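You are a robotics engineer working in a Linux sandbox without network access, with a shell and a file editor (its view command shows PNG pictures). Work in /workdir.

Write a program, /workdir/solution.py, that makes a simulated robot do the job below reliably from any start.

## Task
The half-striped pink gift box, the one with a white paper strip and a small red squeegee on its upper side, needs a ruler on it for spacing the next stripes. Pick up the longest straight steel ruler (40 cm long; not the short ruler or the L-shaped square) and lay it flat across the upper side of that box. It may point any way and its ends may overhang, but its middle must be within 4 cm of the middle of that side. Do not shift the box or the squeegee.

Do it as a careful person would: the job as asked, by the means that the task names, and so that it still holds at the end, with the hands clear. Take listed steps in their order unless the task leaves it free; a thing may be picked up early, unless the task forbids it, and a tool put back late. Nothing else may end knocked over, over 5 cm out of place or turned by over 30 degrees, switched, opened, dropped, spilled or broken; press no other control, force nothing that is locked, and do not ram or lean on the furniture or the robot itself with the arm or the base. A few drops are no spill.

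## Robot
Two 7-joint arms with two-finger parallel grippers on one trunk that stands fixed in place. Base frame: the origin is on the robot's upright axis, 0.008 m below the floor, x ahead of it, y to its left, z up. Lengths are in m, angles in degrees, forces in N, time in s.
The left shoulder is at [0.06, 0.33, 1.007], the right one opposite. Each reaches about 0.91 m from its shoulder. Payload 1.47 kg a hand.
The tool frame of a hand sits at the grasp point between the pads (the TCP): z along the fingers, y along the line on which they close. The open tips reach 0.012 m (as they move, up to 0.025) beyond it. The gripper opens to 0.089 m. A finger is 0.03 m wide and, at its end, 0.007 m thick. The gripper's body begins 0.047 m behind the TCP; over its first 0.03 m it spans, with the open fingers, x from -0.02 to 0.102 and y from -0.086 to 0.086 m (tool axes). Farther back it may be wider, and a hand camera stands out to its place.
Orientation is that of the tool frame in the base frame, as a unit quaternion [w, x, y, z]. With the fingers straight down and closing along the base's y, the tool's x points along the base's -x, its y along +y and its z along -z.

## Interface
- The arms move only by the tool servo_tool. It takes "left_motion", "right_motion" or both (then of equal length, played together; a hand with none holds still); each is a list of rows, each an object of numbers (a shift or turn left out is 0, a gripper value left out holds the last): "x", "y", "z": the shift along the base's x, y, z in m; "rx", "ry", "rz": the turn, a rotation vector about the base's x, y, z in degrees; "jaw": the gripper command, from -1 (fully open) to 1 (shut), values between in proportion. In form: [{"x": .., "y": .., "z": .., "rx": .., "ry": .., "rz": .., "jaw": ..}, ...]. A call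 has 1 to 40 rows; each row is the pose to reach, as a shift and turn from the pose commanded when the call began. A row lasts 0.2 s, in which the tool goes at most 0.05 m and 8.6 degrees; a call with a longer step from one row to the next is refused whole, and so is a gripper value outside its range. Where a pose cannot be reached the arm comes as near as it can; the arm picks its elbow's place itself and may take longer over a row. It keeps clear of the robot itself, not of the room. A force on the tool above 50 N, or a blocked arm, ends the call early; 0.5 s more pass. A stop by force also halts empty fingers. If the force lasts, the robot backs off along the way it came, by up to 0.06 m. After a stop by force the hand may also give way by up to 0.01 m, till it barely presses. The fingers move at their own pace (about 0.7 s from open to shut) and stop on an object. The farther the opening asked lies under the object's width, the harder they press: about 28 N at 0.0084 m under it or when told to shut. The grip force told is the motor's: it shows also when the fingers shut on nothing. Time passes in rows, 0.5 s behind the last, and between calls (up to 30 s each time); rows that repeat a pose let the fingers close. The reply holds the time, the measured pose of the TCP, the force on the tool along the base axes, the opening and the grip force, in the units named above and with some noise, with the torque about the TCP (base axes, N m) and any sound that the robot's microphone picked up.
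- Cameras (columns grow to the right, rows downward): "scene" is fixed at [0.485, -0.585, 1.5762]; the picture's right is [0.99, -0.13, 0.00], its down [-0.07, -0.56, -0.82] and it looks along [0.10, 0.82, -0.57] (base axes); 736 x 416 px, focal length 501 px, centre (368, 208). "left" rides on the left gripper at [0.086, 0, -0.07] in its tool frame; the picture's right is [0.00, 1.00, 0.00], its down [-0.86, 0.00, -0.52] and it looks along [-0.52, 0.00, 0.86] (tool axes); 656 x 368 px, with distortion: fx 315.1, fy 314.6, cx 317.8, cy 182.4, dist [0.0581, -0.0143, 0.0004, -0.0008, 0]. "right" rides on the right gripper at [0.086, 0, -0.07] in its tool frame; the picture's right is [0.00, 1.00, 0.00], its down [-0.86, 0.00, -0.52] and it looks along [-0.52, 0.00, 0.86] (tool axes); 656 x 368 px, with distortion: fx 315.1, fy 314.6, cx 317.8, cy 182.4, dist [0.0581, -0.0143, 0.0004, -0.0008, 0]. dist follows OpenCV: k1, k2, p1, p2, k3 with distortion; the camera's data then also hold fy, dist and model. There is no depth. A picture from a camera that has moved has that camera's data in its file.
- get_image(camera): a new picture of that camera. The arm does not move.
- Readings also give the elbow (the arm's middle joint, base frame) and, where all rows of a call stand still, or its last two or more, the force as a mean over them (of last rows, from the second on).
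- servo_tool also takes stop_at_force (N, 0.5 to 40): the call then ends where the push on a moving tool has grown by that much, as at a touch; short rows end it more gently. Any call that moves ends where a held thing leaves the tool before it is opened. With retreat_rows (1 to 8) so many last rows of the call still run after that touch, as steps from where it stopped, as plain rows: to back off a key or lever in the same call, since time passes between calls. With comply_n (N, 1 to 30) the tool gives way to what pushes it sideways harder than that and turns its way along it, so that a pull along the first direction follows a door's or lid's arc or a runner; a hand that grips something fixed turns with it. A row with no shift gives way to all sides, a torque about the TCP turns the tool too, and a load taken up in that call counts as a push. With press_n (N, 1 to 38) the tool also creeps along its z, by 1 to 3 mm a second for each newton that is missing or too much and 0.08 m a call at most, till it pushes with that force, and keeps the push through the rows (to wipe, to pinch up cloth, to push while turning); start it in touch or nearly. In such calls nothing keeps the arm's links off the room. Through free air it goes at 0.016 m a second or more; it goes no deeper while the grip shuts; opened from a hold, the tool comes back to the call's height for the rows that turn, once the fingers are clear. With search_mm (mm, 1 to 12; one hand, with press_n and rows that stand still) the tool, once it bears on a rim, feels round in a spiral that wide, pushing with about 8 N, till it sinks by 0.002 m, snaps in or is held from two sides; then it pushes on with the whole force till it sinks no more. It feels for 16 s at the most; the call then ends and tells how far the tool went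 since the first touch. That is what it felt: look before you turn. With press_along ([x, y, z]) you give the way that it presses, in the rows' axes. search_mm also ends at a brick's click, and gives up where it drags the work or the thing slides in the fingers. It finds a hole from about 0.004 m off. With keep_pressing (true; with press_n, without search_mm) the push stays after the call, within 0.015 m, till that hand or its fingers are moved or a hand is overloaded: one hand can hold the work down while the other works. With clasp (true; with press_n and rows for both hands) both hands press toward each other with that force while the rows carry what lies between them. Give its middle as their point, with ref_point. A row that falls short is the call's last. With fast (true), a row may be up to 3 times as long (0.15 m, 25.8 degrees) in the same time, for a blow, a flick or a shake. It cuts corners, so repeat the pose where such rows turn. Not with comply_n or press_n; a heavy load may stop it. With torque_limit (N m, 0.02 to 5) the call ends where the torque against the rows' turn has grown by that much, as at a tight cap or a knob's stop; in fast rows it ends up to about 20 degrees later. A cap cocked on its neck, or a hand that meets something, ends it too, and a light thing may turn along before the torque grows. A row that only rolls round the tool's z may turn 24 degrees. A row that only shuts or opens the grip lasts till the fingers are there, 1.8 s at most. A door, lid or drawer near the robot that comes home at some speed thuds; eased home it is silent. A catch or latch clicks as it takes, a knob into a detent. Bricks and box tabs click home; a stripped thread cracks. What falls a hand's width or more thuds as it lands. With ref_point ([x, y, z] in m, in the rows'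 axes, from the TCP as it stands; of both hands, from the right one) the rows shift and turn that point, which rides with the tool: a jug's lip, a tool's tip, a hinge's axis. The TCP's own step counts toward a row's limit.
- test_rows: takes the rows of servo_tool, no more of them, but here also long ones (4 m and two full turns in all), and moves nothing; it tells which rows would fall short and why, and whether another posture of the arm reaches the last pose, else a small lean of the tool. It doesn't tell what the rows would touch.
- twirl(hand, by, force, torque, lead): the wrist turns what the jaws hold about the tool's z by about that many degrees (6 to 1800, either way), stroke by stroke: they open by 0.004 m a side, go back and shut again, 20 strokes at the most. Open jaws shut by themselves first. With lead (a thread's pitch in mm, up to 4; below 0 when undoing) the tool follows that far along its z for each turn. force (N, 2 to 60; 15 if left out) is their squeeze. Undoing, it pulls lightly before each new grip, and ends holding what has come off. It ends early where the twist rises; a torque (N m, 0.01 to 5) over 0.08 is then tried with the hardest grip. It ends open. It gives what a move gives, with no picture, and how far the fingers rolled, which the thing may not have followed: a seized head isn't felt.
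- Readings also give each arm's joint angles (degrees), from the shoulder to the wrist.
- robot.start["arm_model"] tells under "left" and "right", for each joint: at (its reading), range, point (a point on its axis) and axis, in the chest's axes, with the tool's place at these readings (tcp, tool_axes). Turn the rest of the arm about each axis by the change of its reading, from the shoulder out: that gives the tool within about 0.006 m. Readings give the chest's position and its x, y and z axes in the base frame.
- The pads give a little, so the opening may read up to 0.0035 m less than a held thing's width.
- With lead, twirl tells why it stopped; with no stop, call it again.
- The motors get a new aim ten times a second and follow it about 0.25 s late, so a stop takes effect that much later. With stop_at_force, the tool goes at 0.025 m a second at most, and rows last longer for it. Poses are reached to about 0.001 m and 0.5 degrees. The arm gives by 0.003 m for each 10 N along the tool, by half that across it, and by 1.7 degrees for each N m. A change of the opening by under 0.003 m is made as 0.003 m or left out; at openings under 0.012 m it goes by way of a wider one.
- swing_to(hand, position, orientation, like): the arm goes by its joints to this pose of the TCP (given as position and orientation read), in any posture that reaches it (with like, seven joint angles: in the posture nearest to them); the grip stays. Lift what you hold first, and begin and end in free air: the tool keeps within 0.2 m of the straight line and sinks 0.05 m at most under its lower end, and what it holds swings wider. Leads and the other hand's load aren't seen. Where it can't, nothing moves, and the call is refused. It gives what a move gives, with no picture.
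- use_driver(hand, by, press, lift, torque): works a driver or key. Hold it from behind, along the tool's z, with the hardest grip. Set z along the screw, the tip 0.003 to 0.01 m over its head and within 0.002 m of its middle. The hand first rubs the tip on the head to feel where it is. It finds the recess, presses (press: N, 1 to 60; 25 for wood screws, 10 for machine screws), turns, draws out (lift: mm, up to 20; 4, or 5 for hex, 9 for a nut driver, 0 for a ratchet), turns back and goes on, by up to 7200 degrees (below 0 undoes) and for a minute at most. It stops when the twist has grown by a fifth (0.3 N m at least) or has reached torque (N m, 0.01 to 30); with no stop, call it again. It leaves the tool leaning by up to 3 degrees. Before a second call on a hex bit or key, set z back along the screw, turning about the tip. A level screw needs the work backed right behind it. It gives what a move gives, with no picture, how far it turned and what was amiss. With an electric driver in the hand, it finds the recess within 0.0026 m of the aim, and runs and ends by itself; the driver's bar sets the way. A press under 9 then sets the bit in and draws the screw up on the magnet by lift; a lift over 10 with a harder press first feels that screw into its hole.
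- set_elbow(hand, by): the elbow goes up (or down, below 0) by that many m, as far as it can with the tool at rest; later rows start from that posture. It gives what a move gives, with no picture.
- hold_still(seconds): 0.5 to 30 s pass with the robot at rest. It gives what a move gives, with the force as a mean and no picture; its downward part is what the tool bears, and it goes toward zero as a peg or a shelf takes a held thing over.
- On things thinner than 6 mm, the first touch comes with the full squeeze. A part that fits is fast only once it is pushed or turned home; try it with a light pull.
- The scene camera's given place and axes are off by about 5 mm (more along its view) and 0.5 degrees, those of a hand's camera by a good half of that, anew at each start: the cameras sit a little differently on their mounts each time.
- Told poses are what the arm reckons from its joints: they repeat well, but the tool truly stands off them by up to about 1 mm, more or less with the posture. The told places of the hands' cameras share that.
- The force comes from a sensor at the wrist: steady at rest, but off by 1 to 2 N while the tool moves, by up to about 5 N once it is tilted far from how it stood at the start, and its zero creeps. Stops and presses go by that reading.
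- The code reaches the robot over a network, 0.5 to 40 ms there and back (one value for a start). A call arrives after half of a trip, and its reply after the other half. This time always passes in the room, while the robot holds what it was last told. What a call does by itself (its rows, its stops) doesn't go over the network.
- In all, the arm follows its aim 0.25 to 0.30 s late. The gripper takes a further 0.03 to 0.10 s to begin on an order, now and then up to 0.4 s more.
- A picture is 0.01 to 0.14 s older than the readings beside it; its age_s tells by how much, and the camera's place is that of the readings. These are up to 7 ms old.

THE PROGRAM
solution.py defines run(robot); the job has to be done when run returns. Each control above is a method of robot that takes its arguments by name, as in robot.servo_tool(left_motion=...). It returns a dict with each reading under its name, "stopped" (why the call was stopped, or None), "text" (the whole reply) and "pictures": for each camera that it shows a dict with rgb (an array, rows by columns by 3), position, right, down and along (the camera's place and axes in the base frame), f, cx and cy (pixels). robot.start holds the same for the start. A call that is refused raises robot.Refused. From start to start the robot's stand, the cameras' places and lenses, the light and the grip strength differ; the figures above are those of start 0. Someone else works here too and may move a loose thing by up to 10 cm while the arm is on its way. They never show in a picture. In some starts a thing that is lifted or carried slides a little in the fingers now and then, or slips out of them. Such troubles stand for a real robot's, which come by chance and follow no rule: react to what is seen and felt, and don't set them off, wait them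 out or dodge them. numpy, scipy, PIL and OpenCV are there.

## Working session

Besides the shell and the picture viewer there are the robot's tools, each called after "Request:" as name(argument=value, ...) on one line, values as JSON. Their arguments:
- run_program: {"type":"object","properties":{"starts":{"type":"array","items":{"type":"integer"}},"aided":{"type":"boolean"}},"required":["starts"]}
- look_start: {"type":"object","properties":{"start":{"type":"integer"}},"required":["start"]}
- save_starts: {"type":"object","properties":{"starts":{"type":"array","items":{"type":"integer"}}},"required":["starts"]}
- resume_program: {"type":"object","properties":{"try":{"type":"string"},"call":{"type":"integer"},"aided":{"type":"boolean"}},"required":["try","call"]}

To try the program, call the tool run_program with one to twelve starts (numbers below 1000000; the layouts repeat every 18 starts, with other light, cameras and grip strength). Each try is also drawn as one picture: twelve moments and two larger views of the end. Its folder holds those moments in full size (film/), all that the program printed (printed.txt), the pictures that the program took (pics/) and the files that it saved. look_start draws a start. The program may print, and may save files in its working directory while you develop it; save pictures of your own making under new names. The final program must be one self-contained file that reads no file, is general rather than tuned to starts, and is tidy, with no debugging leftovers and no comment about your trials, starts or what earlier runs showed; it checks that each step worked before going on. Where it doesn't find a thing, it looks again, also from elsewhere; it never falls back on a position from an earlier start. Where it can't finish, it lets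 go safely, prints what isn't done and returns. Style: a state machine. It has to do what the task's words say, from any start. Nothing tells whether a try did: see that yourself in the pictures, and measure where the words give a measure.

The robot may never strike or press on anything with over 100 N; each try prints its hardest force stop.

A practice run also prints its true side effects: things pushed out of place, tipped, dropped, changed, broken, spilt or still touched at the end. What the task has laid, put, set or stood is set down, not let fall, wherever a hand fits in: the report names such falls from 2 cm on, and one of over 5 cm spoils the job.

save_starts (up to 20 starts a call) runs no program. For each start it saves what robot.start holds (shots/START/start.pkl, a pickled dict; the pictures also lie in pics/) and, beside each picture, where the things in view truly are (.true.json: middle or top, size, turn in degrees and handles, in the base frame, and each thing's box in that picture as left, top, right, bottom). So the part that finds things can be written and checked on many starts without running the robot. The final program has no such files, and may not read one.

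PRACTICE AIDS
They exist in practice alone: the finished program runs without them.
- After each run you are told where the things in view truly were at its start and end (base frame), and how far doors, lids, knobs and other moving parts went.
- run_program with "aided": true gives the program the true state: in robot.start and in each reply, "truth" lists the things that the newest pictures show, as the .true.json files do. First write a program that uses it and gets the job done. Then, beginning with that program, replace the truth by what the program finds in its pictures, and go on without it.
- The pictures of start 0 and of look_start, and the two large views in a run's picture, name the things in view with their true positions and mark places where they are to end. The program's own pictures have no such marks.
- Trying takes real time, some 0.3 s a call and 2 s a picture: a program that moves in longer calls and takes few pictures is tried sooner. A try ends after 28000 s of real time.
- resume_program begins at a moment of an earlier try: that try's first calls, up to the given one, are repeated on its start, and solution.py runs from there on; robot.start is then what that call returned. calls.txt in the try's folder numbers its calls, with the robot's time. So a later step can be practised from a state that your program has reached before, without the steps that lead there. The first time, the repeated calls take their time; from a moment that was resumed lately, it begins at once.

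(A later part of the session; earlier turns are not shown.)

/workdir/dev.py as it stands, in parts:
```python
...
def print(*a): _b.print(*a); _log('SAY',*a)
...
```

Request:
run_program(starts=[5101,5102,5103,5104,5105,5106,5107,5108,5109])

```text
start 5101: the program ran to its end; ended at 104 s after 64 calls; force stops 0; side effects: none; picture: runs/016_start5101/film.png
truly, at the start (base frame, m): long steel ruler middle [0.734, -0.12, 0.801], turned -173.0 degrees; gift box upper side top [0.641, 0.083, 1.071], turned -70.0 degrees; glued strip end middle [0.459, 0.181, 1.031], its own corners [[0.433, 0.171, 1.018], [0.485, 0.19, 1.018], [0.485, 0.19, 1.043], [0.433, 0.171, 1.043]], 38% lying open; glued strip end middle [0.461, 0.181, 0.976], its own corners [[0.437, 0.172, 0.964], [0.485, 0.19, 0.964], [0.485, 0.19, 0.989], [0.437, 0.172, 0.989]], 38% lying open; glued strip middle [0.591, 0.215, 1.07], its own corners [[0.76, 0.288, 1.069], [0.413, 0.165, 1.069], [0.422, 0.142, 1.069], [0.769, 0.265, 1.069]], 100% lying open; glued strip end middle [0.457, 0.18, 0.922], its own corners [[0.43, 0.169, 0.909], [0.485, 0.19, 0.909], [0.485, 0.19, 0.934], [0.43, 0.169, 0.934]], 42% lying open; red squeegee middle [0.641, 0.21, 1.074], turned -70.0 degrees; glued strip end middle [0.459, 0.18, 0.867], its own corners [[0.434, 0.171, 0.855], [0.485, 0.19, 0.855], [0.485, 0.19, 0.88], [0.434, 0.171, 0.88]], 34% lying open; half-striped gift box middle [0.634, 0.102, 0.935], turned -70.0 degrees; glued strip end middle [0.718, 0.277, 1.031], its own corners [[0.689, 0.266, 1.018], [0.746, 0.288, 1.018], [0.746, 0.288, 1.043], [0.689, 0.266, 1.043]], 42% lying open
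truly, at the end (base frame, m): long steel ruler middle [0.628, 0.096, 1.071], turned -161.0 degrees; gift box upper side top [0.641, 0.083, 1.071], turned -70.0 degrees; glued strip end middle [0.459, 0.18, 1.031], its own corners [[0.433, 0.171, 1.018], [0.485, 0.19, 1.018], [0.485, 0.19, 1.043], [0.433, 0.171, 1.043]], 38% lying open; glued strip end middle [0.461, 0.181, 0.976], its own corners [[0.437, 0.172, 0.964], [0.485, 0.19, 0.964], [0.485, 0.19, 0.989], [0.437, 0.172, 0.989]], 38% lying open; glued strip end middle [0.457, 0.179, 0.922], its own corners [[0.43, 0.169, 0.909], [0.485, 0.19, 0.909], [0.485, 0.19, 0.934], [0.43, 0.169, 0.934]], 42% lying open; glued strip middle [0.591, 0.215, 1.07], its own corners [[0.76, 0.288, 1.069], [0.413, 0.165, 1.069], [0.422, 0.142, 1.069], [0.769, 0.265, 1.069]], 100% lying open; glued strip end middle [0.459, 0.18, 0.867], its own corners [[0.434, 0.171, 0.855], [0.485, 0.19, 0.855], [0.485, 0.19, 0.88], [0.434, 0.171, 0.88]], 34% lying open; red squeegee middle [0.641, 0.209, 1.074], turned -70.0 degrees; half-striped gift box middle [0.634, 0.102, 0.935], turned -70.0 degrees; paper offcut middle [0.665, -0.071, 0.798], its own corners [[0.676, -0.05, 0.798], [0.64, -0.072, 0.798], [0.653, -0.092, 0.798], [0.689, -0.07, 0.798]], 100% lying open; paper scrap middle [0.414, -0.35, 0.798], its own corners [[0.426, -0.34, 0.798], [0.4, -0.343, 0.798], [0.402, -0.36, 0.798], [0.428, -0.357, 0.798]], 100% lying open
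truly, parts that move: tool drawer slides from 0 (shut) to 300 (open) mm: 0 at the start, 0 to 0 on the way, 0 at the end
Done: the ruler lies on the box, 0.7 cm from the middle of its upper side.

start 5102: the program ran to its end; ended at 108 s after 64 calls; force stops 0; side effects: none; picture: runs/016_start5102/film.png
truly, at the start (base frame, m): long steel ruler middle [0.74, -0.105, 0.804], turned -173.0 degrees; gift box upper side top [0.648, 0.098, 1.074], turned -70.0 degrees; glued strip end middle [0.466, 0.196, 1.034], its own corners [[0.44, 0.186, 1.021], [0.492, 0.205, 1.021], [0.492, 0.205, 1.046], [0.44, 0.186, 1.046]], 38% lying open; glued strip end middle [0.468, 0.196, 0.979], its own corners [[0.444, 0.187, 0.967], [0.492, 0.205, 0.967], [0.492, 0.205, 0.992], [0.444, 0.187, 0.992]], 38% lying open; glued strip middle [0.598, 0.23, 1.073], its own corners [[0.767, 0.303, 1.071], [0.42, 0.18, 1.072], [0.428, 0.157, 1.072], [0.775, 0.28, 1.071]], 100% lying open; glued strip end middle [0.464, 0.195, 0.925], its own corners [[0.437, 0.184, 0.912], [0.492, 0.205, 0.912], [0.492, 0.205, 0.937], [0.437, 0.184, 0.937]], 42% lying open; red squeegee middle [0.648, 0.225, 1.076], turned -70.0 degrees; glued strip end middle [0.466, 0.195, 0.87], its own corners [[0.44, 0.186, 0.858], [0.492, 0.205, 0.858], [0.492, 0.205, 0.883], [0.44, 0.186, 0.883]], 34% lying open; half-striped gift box middle [0.641, 0.117, 0.938], turned -70.0 degrees; glued strip end middle [0.725, 0.292, 1.034], its own corners [[0.696, 0.281, 1.021], [0.753, 0.302, 1.021], [0.753, 0.303, 1.046], [0.696, 0.281, 1.046]], 42% lying open
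truly, at the end (base frame, m): long steel ruler middle [0.633, 0.114, 1.074], turned -160.0 degrees; gift box upper side top [0.648, 0.098, 1.074], turned -70.0 degrees; glued strip end middle [0.466, 0.196, 1.034], its own corners [[0.44, 0.186, 1.021], [0.492, 0.205, 1.021], [0.492, 0.205, 1.046], [0.44, 0.186, 1.046]], 38% lying open; glued strip end middle [0.468, 0.196, 0.979], its own corners [[0.444, 0.187, 0.967], [0.492, 0.205, 0.967], [0.492, 0.205, 0.992], [0.444, 0.187, 0.992]], 38% lying open; glued strip end middle [0.464, 0.195, 0.925], its own corners [[0.437, 0.184, 0.912], [0.492, 0.205, 0.912], [0.492, 0.205, 0.937], [0.437, 0.184, 0.937]], 42% lying open; glued strip middle [0.598, 0.23, 1.073], its own corners [[0.767, 0.303, 1.072], [0.42, 0.18, 1.072], [0.428, 0.157, 1.072], [0.775, 0.28, 1.072]], 100% lying open; glued strip end middle [0.466, 0.195, 0.87], its own corners [[0.44, 0.186, 0.858], [0.492, 0.205, 0.858], [0.492, 0.205, 0.883], [0.44, 0.186, 0.883]], 34% lying open; half-striped gift box middle [0.641, 0.117, 0.938], turned -70.0 degrees; red squeegee middle [0.648, 0.224, 1.076], turned -70.0 degrees; paper offcut middle [0.671, -0.056, 0.801], its own corners [[0.683, -0.035, 0.801], [0.647, -0.057, 0.801], [0.66, -0.077, 0.801], [0.695, -0.055, 0.801]], 100% lying open
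truly, parts that move: tool drawer slides from 0 (shut) to 300 (open) mm: 0 at the start, 0 to 0 on the way, 0 at the end
Done: the ruler lies on the box, 0.8 cm from the middle of its upper side.

start 5103: the program ran to its end; ended at 131 s after 81 calls; force stops 0; side effects: none; picture: runs/016_start5103/film.png
truly, at the start (base frame, m): long steel ruler middle [0.815, 0.037, 0.797], turned -162.0 degrees; gift box upper side top [0.687, 0.219, 1.067], turned -59.0 degrees; glued strip end middle [0.49, 0.281, 1.027], its own corners [[0.466, 0.268, 1.015], [0.513, 0.295, 1.015], [0.513, 0.295, 1.04], [0.466, 0.267, 1.04]], 38% lying open; glued strip end middle [0.492, 0.282, 0.973], its own corners [[0.47, 0.269, 0.96], [0.513, 0.295, 0.96], [0.513, 0.295, 0.985], [0.47, 0.269, 0.985]], 38% lying open; glued strip middle [0.613, 0.34, 1.066], its own corners [[0.766, 0.443, 1.064], [0.448, 0.258, 1.065], [0.46, 0.237, 1.066], [0.778, 0.422, 1.064]], 100% lying open; glued strip end middle [0.488, 0.28, 0.918], its own corners [[0.463, 0.265, 0.906], [0.513, 0.295, 0.906], [0.513, 0.295, 0.931], [0.463, 0.265, 0.931]], 42% lying open; red squeegee middle [0.663, 0.344, 1.07], turned -59.0 degrees; glued strip end middle [0.49, 0.281, 0.864], its own corners [[0.466, 0.267, 0.851], [0.513, 0.295, 0.851], [0.513, 0.295, 0.876], [0.466, 0.267, 0.876]], 34% lying open
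truly, at the end (base frame, m): long steel ruler middle [0.68, 0.22, 1.068], turned -150.0 degrees; gift box upper side top [0.687, 0.219, 1.067], turned -59.0 degrees; glued strip end middle [0.49, 0.281, 1.027], its own corners [[0.466, 0.267, 1.015], [0.513, 0.295, 1.015], [0.513, 0.295, 1.04], [0.466, 0.267, 1.04]], 38% lying open; glued strip end middle [0.492, 0.282, 0.973], its own corners [[0.47, 0.269, 0.96], [0.513, 0.295, 0.96], [0.513, 0.295, 0.985], [0.47, 0.269, 0.985]], 38% lying open; glued strip end middle [0.488, 0.28, 0.918], its own corners [[0.463, 0.265, 0.906], [0.513, 0.295, 0.906], [0.513, 0.295, 0.931], [0.463, 0.265, 0.931]], 42% lying open; glued strip middle [0.613, 0.34, 1.066], its own corners [[0.766, 0.443, 1.064], [0.448, 0.258, 1.065], [0.46, 0.237, 1.066], [0.778, 0.422, 1.064]], 100% lying open; red squeegee middle [0.663, 0.344, 1.07], turned -59.0 degrees; half-striped gift box middle [0.676, 0.236, 0.931], turned -59.0 degrees; glued strip end middle [0.49, 0.281, 0.864], its own corners [[0.466, 0.267, 0.851], [0.514, 0.295, 0.851], [0.514, 0.295, 0.876], [0.466, 0.267, 0.876]], 34% lying open; paper offcut middle [0.738, 0.072, 0.795], its own corners [[0.745, 0.095, 0.795], [0.715, 0.067, 0.795], [0.731, 0.049, 0.795], [0.762, 0.078, 0.795]], 100% lying open; paper scrap middle [0.543, -0.248, 0.795], its own corners [[0.553, -0.236, 0.795], [0.529, -0.244, 0.794], [0.534, -0.26, 0.794], [0.558, -0.252, 0.795]], 100% lying open
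truly, parts that move: tool drawer slides from 0 (shut) to 300 (open) mm: 0 at the start, 0 to 0 on the way, 0 at the end
Done: the ruler lies on the box, 1.4 cm from the middle of its upper side.

start 5104: the program ran to its end; ended at 104 s after 64 calls; force stops 0; side effects: none; picture: runs/016_start5104/film.png
truly, at the start (base frame, m): long steel ruler middle [0.764, 0.026, 0.802], turned -165.0 degrees; gift box upper side top [0.642, 0.213, 1.072], turned -61.0 degrees; glued strip end middle [0.448, 0.283, 1.032], its own corners [[0.424, 0.27, 1.02], [0.472, 0.296, 1.02], [0.472, 0.296, 1.045], [0.424, 0.27, 1.045]], 38% lying open; glued strip end middle [0.45, 0.284, 0.978], its own corners [[0.427, 0.271, 0.965], [0.472, 0.296, 0.965], [0.472, 0.296, 0.99], [0.427, 0.272, 0.99]], 38% lying open; glued strip middle [0.573, 0.336, 1.071], its own corners [[0.73, 0.433, 1.07], [0.405, 0.26, 1.07], [0.417, 0.239, 1.071], [0.742, 0.412, 1.07]], 100% lying open; glued strip end middle [0.446, 0.282, 0.923], its own corners [[0.421, 0.267, 0.911], [0.472, 0.296, 0.911], [0.472, 0.296, 0.936], [0.421, 0.267, 0.936]], 42% lying open; red squeegee middle [0.624, 0.338, 1.075], turned -61.0 degrees; glued strip end middle [0.448, 0.283, 0.869], its own corners [[0.424, 0.269, 0.856], [0.472, 0.296, 0.856], [0.472, 0.296, 0.881], [0.424, 0.269, 0.881]], 34% lying open; half-striped gift box middle [0.632, 0.231, 0.936], turned -61.0 degrees
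truly, at the end (base frame, m): long steel ruler middle [0.634, 0.217, 1.073], turned -157.0 degrees; gift box upper side top [0.642, 0.213, 1.072], turned -61.0 degrees; glued strip end middle [0.448, 0.283, 1.032], its own corners [[0.424, 0.27, 1.02], [0.472, 0.296, 1.02], [0.472, 0.296, 1.045], [0.424, 0.27, 1.045]], 38% lying open; glued strip end middle [0.45, 0.284, 0.978], its own corners [[0.427, 0.271, 0.965], [0.472, 0.296, 0.965], [0.472, 0.296, 0.99], [0.427, 0.271, 0.99]], 38% lying open; glued strip end middle [0.446, 0.282, 0.923], its own corners [[0.421, 0.267, 0.911], [0.472, 0.296, 0.911], [0.472, 0.296, 0.936], [0.421, 0.267, 0.936]], 42% lying open; glued strip middle [0.573, 0.336, 1.071], its own corners [[0.73, 0.433, 1.07], [0.405, 0.26, 1.07], [0.417, 0.239, 1.071], [0.742, 0.412, 1.07]], 100% lying open; glued strip end middle [0.448, 0.283, 0.869], its own corners [[0.424, 0.269, 0.856], [0.472, 0.296, 0.856], [0.472, 0.296, 0.881], [0.424, 0.269, 0.881]], 34% lying open; half-striped gift box middle [0.632, 0.231, 0.936], turned -61.0 degrees; red squeegee middle [0.624, 0.338, 1.075], turned -61.0 degrees; paper offcut middle [0.688, 0.064, 0.8], its own corners [[0.696, 0.087, 0.8], [0.664, 0.059, 0.8], [0.68, 0.041, 0.8], [0.712, 0.069, 0.8]], 100% lying open
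truly, parts that move: tool drawer slides from 0 (shut) to 300 (open) mm: 0 at the start, 0 to 0 on the way, 0 at the end
Done: the ruler lies on the box, 1.2 cm from the middle of its upper side.

start 5105: the program ran to its end; ended at 133 s after 81 calls; force stops 0; side effects: none; picture: runs/016_start5105/film.png
truly, at the start (base frame, m): long steel ruler middle [0.836, -0.013, 0.796], turned -165.0 degrees; gift box upper side top [0.717, 0.176, 1.066], turned -62.0 degrees; glued strip end middle [0.523, 0.249, 1.026], its own corners [[0.499, 0.236, 1.014], [0.548, 0.261, 1.014], [0.548, 0.261, 1.039], [0.499, 0.236, 1.039]], 38% lying open; glued strip end middle [0.525, 0.249, 0.972], its own corners [[0.503, 0.237, 0.959], [0.548, 0.261, 0.959], [0.548, 0.261, 0.984], [0.503, 0.237, 0.984]], 38% lying open; glued strip middle [0.649, 0.3, 1.065], its own corners [[0.807, 0.395, 1.063], [0.48, 0.227, 1.064], [0.491, 0.205, 1.064], [0.819, 0.373, 1.063]], 100% lying open; glued strip end middle [0.522, 0.247, 0.917], its own corners [[0.496, 0.233, 0.905], [0.548, 0.261, 0.905], [0.548, 0.261, 0.93], [0.496, 0.233, 0.93]], 42% lying open; red squeegee middle [0.7, 0.302, 1.069], turned -62.0 degrees
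truly, at the end (base frame, m): long steel ruler middle [0.703, 0.171, 1.066], turned -153.0 degrees; gift box upper side top [0.717, 0.176, 1.066], turned -62.0 degrees; glued strip end middle [0.523, 0.248, 1.026], its own corners [[0.499, 0.236, 1.014], [0.548, 0.261, 1.014], [0.548, 0.261, 1.039], [0.499, 0.236, 1.039]], 38% lying open; glued strip end middle [0.525, 0.249, 0.972], its own corners [[0.503, 0.237, 0.959], [0.548, 0.261, 0.959], [0.548, 0.261, 0.984], [0.503, 0.237, 0.984]], 38% lying open; glued strip end middle [0.522, 0.247, 0.917], its own corners [[0.496, 0.233, 0.905], [0.548, 0.261, 0.905], [0.548, 0.261, 0.93], [0.496, 0.233, 0.93]], 42% lying open; glued strip middle [0.649, 0.3, 1.065], its own corners [[0.807, 0.395, 1.063], [0.48, 0.227, 1.064], [0.491, 0.205, 1.064], [0.819, 0.373, 1.063]], 100% lying open; red squeegee middle [0.7, 0.302, 1.069], turned -62.0 degrees; glued strip end middle [0.524, 0.248, 0.863], its own corners [[0.499, 0.235, 0.85], [0.548, 0.261, 0.85], [0.548, 0.261, 0.875], [0.499, 0.235, 0.875]], 34% lying open; half-striped gift box middle [0.707, 0.194, 0.93], turned -62.0 degrees; paper offcut middle [0.76, 0.027, 0.794], its own corners [[0.769, 0.049, 0.793], [0.737, 0.022, 0.793], [0.752, 0.004, 0.793], [0.784, 0.031, 0.793]], 100% lying open
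truly, parts that move: tool drawer slides from 0 (shut) to 300 (open) mm: 0 at the start, 0 to 0 on the way, 0 at the end
Done: the ruler lies on the box, 2.3 cm from the middle of its upper side.

start 5106: the program ran to its end; ended at 127 s after 81 calls; force stops 0; side effects: none; picture: runs/016_start5106/film.png
truly, at the start (base frame, m): long steel ruler middle [0.764, 0.05, 0.808], turned -169.0 degrees; gift box upper side top [0.657, 0.246, 1.078], turned -66.0 degrees; glued strip end middle [0.468, 0.33, 1.038], its own corners [[0.443, 0.319, 1.026], [0.493, 0.341, 1.026], [0.493, 0.341, 1.051], [0.443, 0.319, 1.051]], 38% lying open; glued strip end middle [0.47, 0.331, 0.984], its own corners [[0.447, 0.32, 0.971], [0.493, 0.341, 0.971], [0.493, 0.341, 0.996], [0.447, 0.32, 0.996]], 38% lying open; glued strip end middle [0.467, 0.329, 0.929], its own corners [[0.44, 0.317, 0.917], [0.494, 0.341, 0.917], [0.493, 0.341, 0.942], [0.44, 0.317, 0.942]], 42% lying open; glued strip middle [0.597, 0.374, 1.077], its own corners [[0.761, 0.459, 1.075], [0.424, 0.311, 1.076], [0.434, 0.289, 1.077], [0.771, 0.436, 1.075]], 100% lying open; red squeegee middle [0.648, 0.372, 1.081], turned -65.0 degrees; glued strip end middle [0.468, 0.33, 0.875], its own corners [[0.443, 0.318, 0.862], [0.494, 0.341, 0.862], [0.494, 0.341, 0.887], [0.443, 0.318, 0.887]], 34% lying open
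truly, at the end (base frame, m): long steel ruler middle [0.643, 0.256, 1.078], turned -158.0 degrees; gift box upper side top [0.657, 0.245, 1.078], turned -66.0 degrees; glued strip end middle [0.468, 0.33, 1.038], its own corners [[0.443, 0.319, 1.026], [0.493, 0.341, 1.026], [0.493, 0.341, 1.051], [0.443, 0.319, 1.051]], 38% lying open; glued strip end middle [0.47, 0.331, 0.984], its own corners [[0.447, 0.32, 0.971], [0.493, 0.341, 0.971], [0.493, 0.341, 0.996], [0.447, 0.32, 0.996]], 38% lying open; glued strip end middle [0.467, 0.329, 0.929], its own corners [[0.44, 0.317, 0.917], [0.494, 0.341, 0.917], [0.494, 0.341, 0.942], [0.44, 0.317, 0.942]], 42% lying open; glued strip middle [0.597, 0.374, 1.077], its own corners [[0.761, 0.459, 1.075], [0.424, 0.311, 1.076], [0.434, 0.289, 1.077], [0.771, 0.436, 1.075]], 100% lying open; glued strip end middle [0.469, 0.33, 0.875], its own corners [[0.444, 0.318, 0.862], [0.494, 0.341, 0.862], [0.494, 0.341, 0.887], [0.443, 0.318, 0.887]], 34% lying open; half-striped gift box middle [0.648, 0.264, 0.942], turned -66.0 degrees; red squeegee middle [0.648, 0.372, 1.081], turned -65.0 degrees; paper offcut middle [0.691, 0.094, 0.806], its own corners [[0.701, 0.116, 0.806], [0.667, 0.091, 0.806], [0.681, 0.072, 0.806], [0.715, 0.096, 0.806]], 100% lying open; paper scrap middle [0.461, -0.202, 0.806], its own corners [[0.472, -0.192, 0.806], [0.447, -0.197, 0.805], [0.451, -0.213, 0.805], [0.476, -0.208, 0.806]], 100% lying open
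truly, parts that move: tool drawer slides from 0 (shut) to 300 (open) mm: 0 at the start, 0 to 0 on the way, 0 at the end
Done: the ruler lies on the box, 0.9 cm from the middle of its upper side.

start 5107: the program ran to its end; ended at 106 s after 64 calls; force stops 0; side effects: none; picture: runs/016_start5107/film.png
truly, at the start (base frame, m): long steel ruler middle [0.749, 0.0, 0.797], turned -166.0 degrees; gift box upper side top [0.632, 0.19, 1.067], turned -62.0 degrees; glued strip end middle [0.439, 0.264, 1.027], its own corners [[0.415, 0.251, 1.015], [0.463, 0.276, 1.015], [0.463, 0.276, 1.04], [0.415, 0.251, 1.04]], 38% lying open; glued strip end middle [0.441, 0.265, 0.973], its own corners [[0.418, 0.253, 0.96], [0.463, 0.276, 0.96], [0.463, 0.276, 0.985], [0.418, 0.253, 0.985]], 38% lying open; glued strip middle [0.565, 0.314, 1.066], its own corners [[0.724, 0.408, 1.065], [0.395, 0.243, 1.065], [0.406, 0.221, 1.065], [0.735, 0.386, 1.065]], 100% lying open; glued strip end middle [0.437, 0.263, 0.918], its own corners [[0.411, 0.249, 0.906], [0.464, 0.276, 0.906], [0.464, 0.276, 0.931], [0.411, 0.249, 0.931]], 42% lying open; red squeegee middle [0.616, 0.315, 1.07], turned -62.0 degrees; glued strip end middle [0.439, 0.263, 0.864], its own corners [[0.415, 0.251, 0.851], [0.464, 0.276, 0.851], [0.464, 0.276, 0.876], [0.415, 0.251, 0.876]], 34% lying open; half-striped gift box middle [0.622, 0.208, 0.931], turned -62.0 degrees
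truly, at the end (base frame, m): long steel ruler middle [0.615, 0.198, 1.067], turned -153.0 degrees; gift box upper side top [0.632, 0.189, 1.067], turned -62.0 degrees; glued strip end middle [0.439, 0.264, 1.027], its own corners [[0.414, 0.251, 1.015], [0.463, 0.276, 1.015], [0.463, 0.276, 1.04], [0.415, 0.251, 1.04]], 38% lying open; glued strip end middle [0.441, 0.264, 0.973], its own corners [[0.418, 0.253, 0.96], [0.463, 0.276, 0.96], [0.463, 0.276, 0.985], [0.418, 0.253, 0.985]], 38% lying open; glued strip end middle [0.437, 0.262, 0.918], its own corners [[0.411, 0.249, 0.906], [0.464, 0.276, 0.906], [0.463, 0.276, 0.931], [0.411, 0.249, 0.931]], 42% lying open; glued strip middle [0.565, 0.314, 1.066], its own corners [[0.724, 0.408, 1.065], [0.395, 0.243, 1.065], [0.406, 0.221, 1.065], [0.735, 0.386, 1.065]], 100% lying open; red squeegee middle [0.616, 0.315, 1.07], turned -62.0 degrees; glued strip end middle [0.439, 0.263, 0.864], its own corners [[0.415, 0.251, 0.851], [0.464, 0.276, 0.851], [0.464, 0.276, 0.876], [0.415, 0.251, 0.876]], 34% lying open; half-striped gift box middle [0.622, 0.208, 0.931], turned -62.0 degrees; paper offcut middle [0.674, 0.04, 0.795], its own corners [[0.683, 0.062, 0.794], [0.65, 0.036, 0.794], [0.666, 0.017, 0.794], [0.698, 0.044, 0.794]], 100% lying open
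truly, parts that move: tool drawer slides from 0 (shut) to 300 (open) mm: 0 at the start, 0 to 0 on the way, 0 at the end
Done: the ruler lies on the box, 1.0 cm from the middle of its upper side.

start 5108: the program ran to its end; ended at 106 s after 64 calls; force stops 0; side effects: none; picture: runs/016_start5108/film.png
truly, at the start (base frame, m): long steel ruler middle [0.742, -0.003, 0.804], turned -168.0 degrees; gift box upper side top [0.63, 0.19, 1.074], turned -64.0 degrees; glued strip end middle [0.44, 0.27, 1.034], its own corners [[0.415, 0.258, 1.021], [0.465, 0.282, 1.021], [0.465, 0.282, 1.046], [0.415, 0.258, 1.046]], 38% lying open; glued strip end middle [0.442, 0.27, 0.979], its own corners [[0.419, 0.259, 0.967], [0.465, 0.281, 0.967], [0.465, 0.281, 0.992], [0.419, 0.259, 0.992]], 38% lying open; glued strip middle [0.568, 0.316, 1.073], its own corners [[0.729, 0.405, 1.072], [0.396, 0.249, 1.072], [0.406, 0.227, 1.072], [0.74, 0.383, 1.072]], 100% lying open; glued strip end middle [0.438, 0.269, 0.925], its own corners [[0.412, 0.256, 0.912], [0.465, 0.281, 0.912], [0.465, 0.281, 0.937], [0.412, 0.256, 0.937]], 42% lying open; red squeegee middle [0.619, 0.316, 1.077], turned -64.0 degrees; glued strip end middle [0.44, 0.269, 0.87], its own corners [[0.415, 0.257, 0.858], [0.465, 0.281, 0.858], [0.465, 0.281, 0.883], [0.415, 0.257, 0.883]], 34% lying open; half-striped gift box middle [0.622, 0.208, 0.938], turned -64.0 degrees; glued strip end middle [0.688, 0.39, 1.034], its own corners [[0.661, 0.376, 1.021], [0.716, 0.404, 1.021], [0.716, 0.404, 1.046], [0.661, 0.376, 1.046]], 42% lying open
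truly, at the end (base frame, m): long steel ruler middle [0.612, 0.196, 1.074], turned -155.0 degrees; gift box upper side top [0.63, 0.19, 1.074], turned -64.0 degrees; glued strip end middle [0.44, 0.27, 1.034], its own corners [[0.415, 0.258, 1.021], [0.465, 0.281, 1.021], [0.465, 0.281, 1.046], [0.415, 0.258, 1.046]], 38% lying open; glued strip end middle [0.442, 0.27, 0.979], its own corners [[0.419, 0.259, 0.967], [0.465, 0.281, 0.967], [0.465, 0.281, 0.992], [0.419, 0.259, 0.992]], 38% lying open; glued strip end middle [0.438, 0.269, 0.925], its own corners [[0.412, 0.256, 0.912], [0.465, 0.281, 0.912], [0.465, 0.281, 0.937], [0.412, 0.256, 0.937]], 42% lying open; glued strip middle [0.568, 0.316, 1.073], its own corners [[0.729, 0.405, 1.072], [0.396, 0.249, 1.072], [0.406, 0.227, 1.072], [0.74, 0.383, 1.072]], 100% lying open; red squeegee middle [0.619, 0.316, 1.077], turned -64.0 degrees; glued strip end middle [0.44, 0.269, 0.87], its own corners [[0.415, 0.257, 0.858], [0.465, 0.281, 0.858], [0.465, 0.281, 0.883], [0.415, 0.257, 0.883]], 34% lying open; half-striped gift box middle [0.622, 0.208, 0.938], turned -64.0 degrees; paper offcut middle [0.668, 0.039, 0.801], its own corners [[0.678, 0.061, 0.801], [0.644, 0.035, 0.801], [0.659, 0.016, 0.801], [0.692, 0.042, 0.801]], 100% lying open; paper scrap middle [0.445, -0.263, 0.801], its own corners [[0.456, -0.252, 0.801], [0.431, -0.257, 0.801], [0.435, -0.274, 0.801], [0.46, -0.268, 0.801]], 100% lying open
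truly, parts that move: tool drawer slides from 0 (shut) to 300 (open) mm: 0 at the start, 0 to 0 on the way, 0 at the end
Done: the ruler lies on the box, 1.5 cm from the middle of its upper side.

start 5109: the program ran to its end; ended at 133 s after 81 calls; force stops 0; side effects: none; picture: runs/016_start5109/film.png
truly, at the start (base frame, m): long steel ruler middle [0.751, 0.059, 0.802], turned -168.0 degrees; gift box upper side top [0.642, 0.253, 1.072], turned -65.0 degrees; glued strip end middle [0.452, 0.335, 1.032], its own corners [[0.427, 0.323, 1.019], [0.477, 0.346, 1.019], [0.477, 0.347, 1.044], [0.427, 0.323, 1.044]], 38% lying open; glued strip end middle [0.454, 0.336, 0.977], its own corners [[0.431, 0.325, 0.965], [0.477, 0.346, 0.965], [0.477, 0.346, 0.99], [0.431, 0.325, 0.99]], 38% lying open; glued strip middle [0.581, 0.38, 1.071], its own corners [[0.743, 0.468, 1.069], [0.408, 0.316, 1.07], [0.418, 0.293, 1.07], [0.753, 0.445, 1.069]], 100% lying open; glued strip end middle [0.451, 0.334, 0.923], its own corners [[0.424, 0.321, 0.91], [0.477, 0.346, 0.91], [0.477, 0.346, 0.935], [0.424, 0.321, 0.935]], 42% lying open; red squeegee middle [0.631, 0.379, 1.074], turned -65.0 degrees
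truly, at the end (base frame, m): long steel ruler middle [0.629, 0.263, 1.072], turned -157.0 degrees; gift box upper side top [0.642, 0.253, 1.072], turned -65.0 degrees; glued strip end middle [0.452, 0.335, 1.032], its own corners [[0.427, 0.323, 1.019], [0.477, 0.346, 1.019], [0.477, 0.346, 1.044], [0.427, 0.323, 1.044]], 38% lying open; glued strip end middle [0.454, 0.336, 0.977], its own corners [[0.431, 0.325, 0.965], [0.477, 0.346, 0.965], [0.477, 0.346, 0.99], [0.431, 0.325, 0.99]], 38% lying open; glued strip end middle [0.451, 0.334, 0.923], its own corners [[0.424, 0.321, 0.91], [0.477, 0.346, 0.91], [0.477, 0.346, 0.935], [0.424, 0.321, 0.935]], 42% lying open; glued strip middle [0.581, 0.38, 1.071], its own corners [[0.743, 0.468, 1.069], [0.408, 0.316, 1.07], [0.418, 0.293, 1.07], [0.753, 0.445, 1.069]], 100% lying open; red squeegee middle [0.631, 0.379, 1.074], turned -65.0 degrees; glued strip end middle [0.452, 0.335, 0.868], its own corners [[0.428, 0.323, 0.856], [0.477, 0.346, 0.856], [0.477, 0.346, 0.881], [0.428, 0.323, 0.881]], 34% lying open; half-striped gift box middle [0.633, 0.271, 0.935], turned -65.0 degrees; paper offcut middle [0.678, 0.102, 0.799], its own corners [[0.688, 0.124, 0.799], [0.654, 0.099, 0.799], [0.669, 0.079, 0.799], [0.702, 0.105, 0.799]], 100% lying open
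truly, parts that move: tool drawer slides from 0 (shut) to 300 (open) mm: 0 at the start, 0 to 0 on the way, 0 at the end
Done: the ruler lies on the box, 0.9 cm from the middle of its upper side.
```

View /workdir/runs/016_start5105/film.png

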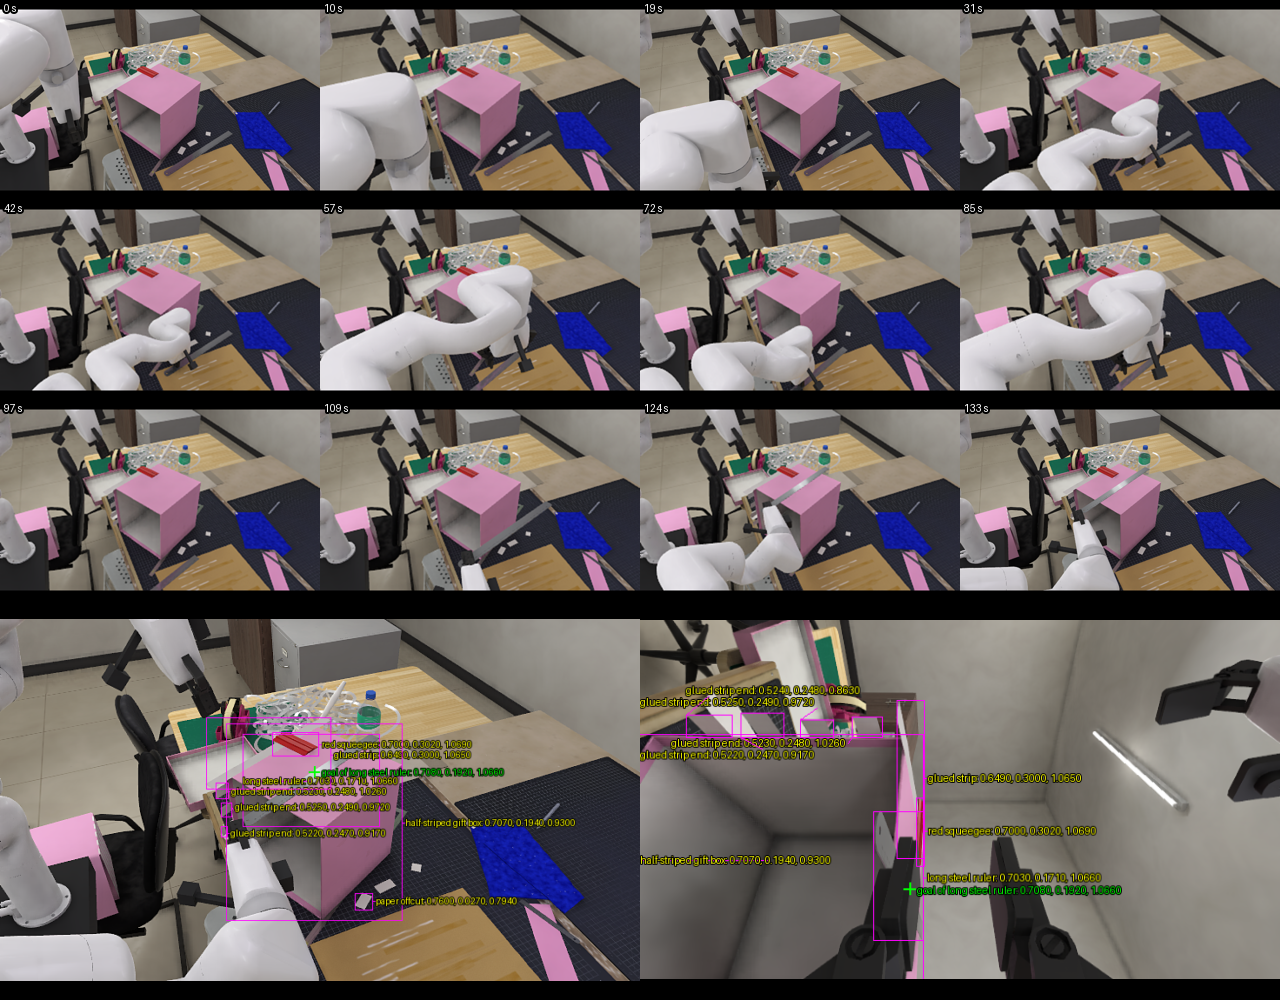

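```bash
cd /workdir && python - <<'E'
import ast,re
src=open('solution.py').read();t=ast.parse(src)
names=set()
for n in ast.walk(t):
    if isinstance(n,(ast.FunctionDef,ast.ClassDef)): names.add(n.name)
    if isinstance(n,ast.Name) and isinstance(n.ctx,ast.Store): names.add(n.id)
    if isinstance(n,ast.Attribute) and isinstance(n.ctx,ast.Store): names.add(n.attr)
print('used once:',[n for n in names if len(re.findall(r'\b'+n+r'\b',src,flags=re.I))<2])
print([l.strip() for l in src.splitlines() if '#' in l and '----' not in l])
E
cmp solution.py <(cat vision.py control.py)
```

```text
used once: []
['CELL = 0.002                # side of a pixel in a plan view', 'heading: float          # from the near end to the far end', 'middle: np.ndarray      # of the upper side', 'heading: float          # of the edges that point most nearly away from the robot', 'half: np.ndarray        # half sizes along and across that heading', 'squeegee: np.ndarray    # points of the squeegee', 'heading: float          # square to the edge, into the bench', 'clipped = ramp(rgb, 0.93, 0.98)     # such a channel is at least as bright as the others', 'WRIST_REACH = 0.635         # from the shoulder, with the elbow still a little bent', 'TIP_BEYOND_TCP = 0.0245     # with the fingers shut', "OVERHANG = 0.09             # of the ruler over the bench's edge, for the grip", 'SKEW = 14.0                 # of the ruler against the square to that edge', 'HAND_TO_BENCH = 80.0        # headings of the level hand that keep its body off an edge', 'start: np.ndarray       # the TCP with the tips on the ruler', '# A bar that is pushed sideways on a rough top pivots beyond its middle.', 'RULER_SEEN = 0.48           # least scores that count as a find', 'STAGING = np.array([0.40, -0.28, 1.2])          # free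 air in front of the right shoulder', 'ELBOW_UP = (8, -10, 0, 110, 0, 80, 98)          # leaves the wrist free to turn from upright to level', 'self.bench_z = None         # level of the ruler on the bench', 'self.ruler = None           # where it lay when last seen, or should lie now', 'self.doubted = None         # a place at which a close look missed the ruler', 'self.pulled_from = None     # where it lay before the latest stroke', "self.in_hand = None         # the ruler and the hand's pose at one moment of the grip", '# A slight droop looks like a shift along the ruler, so a small one is discounted.']
```

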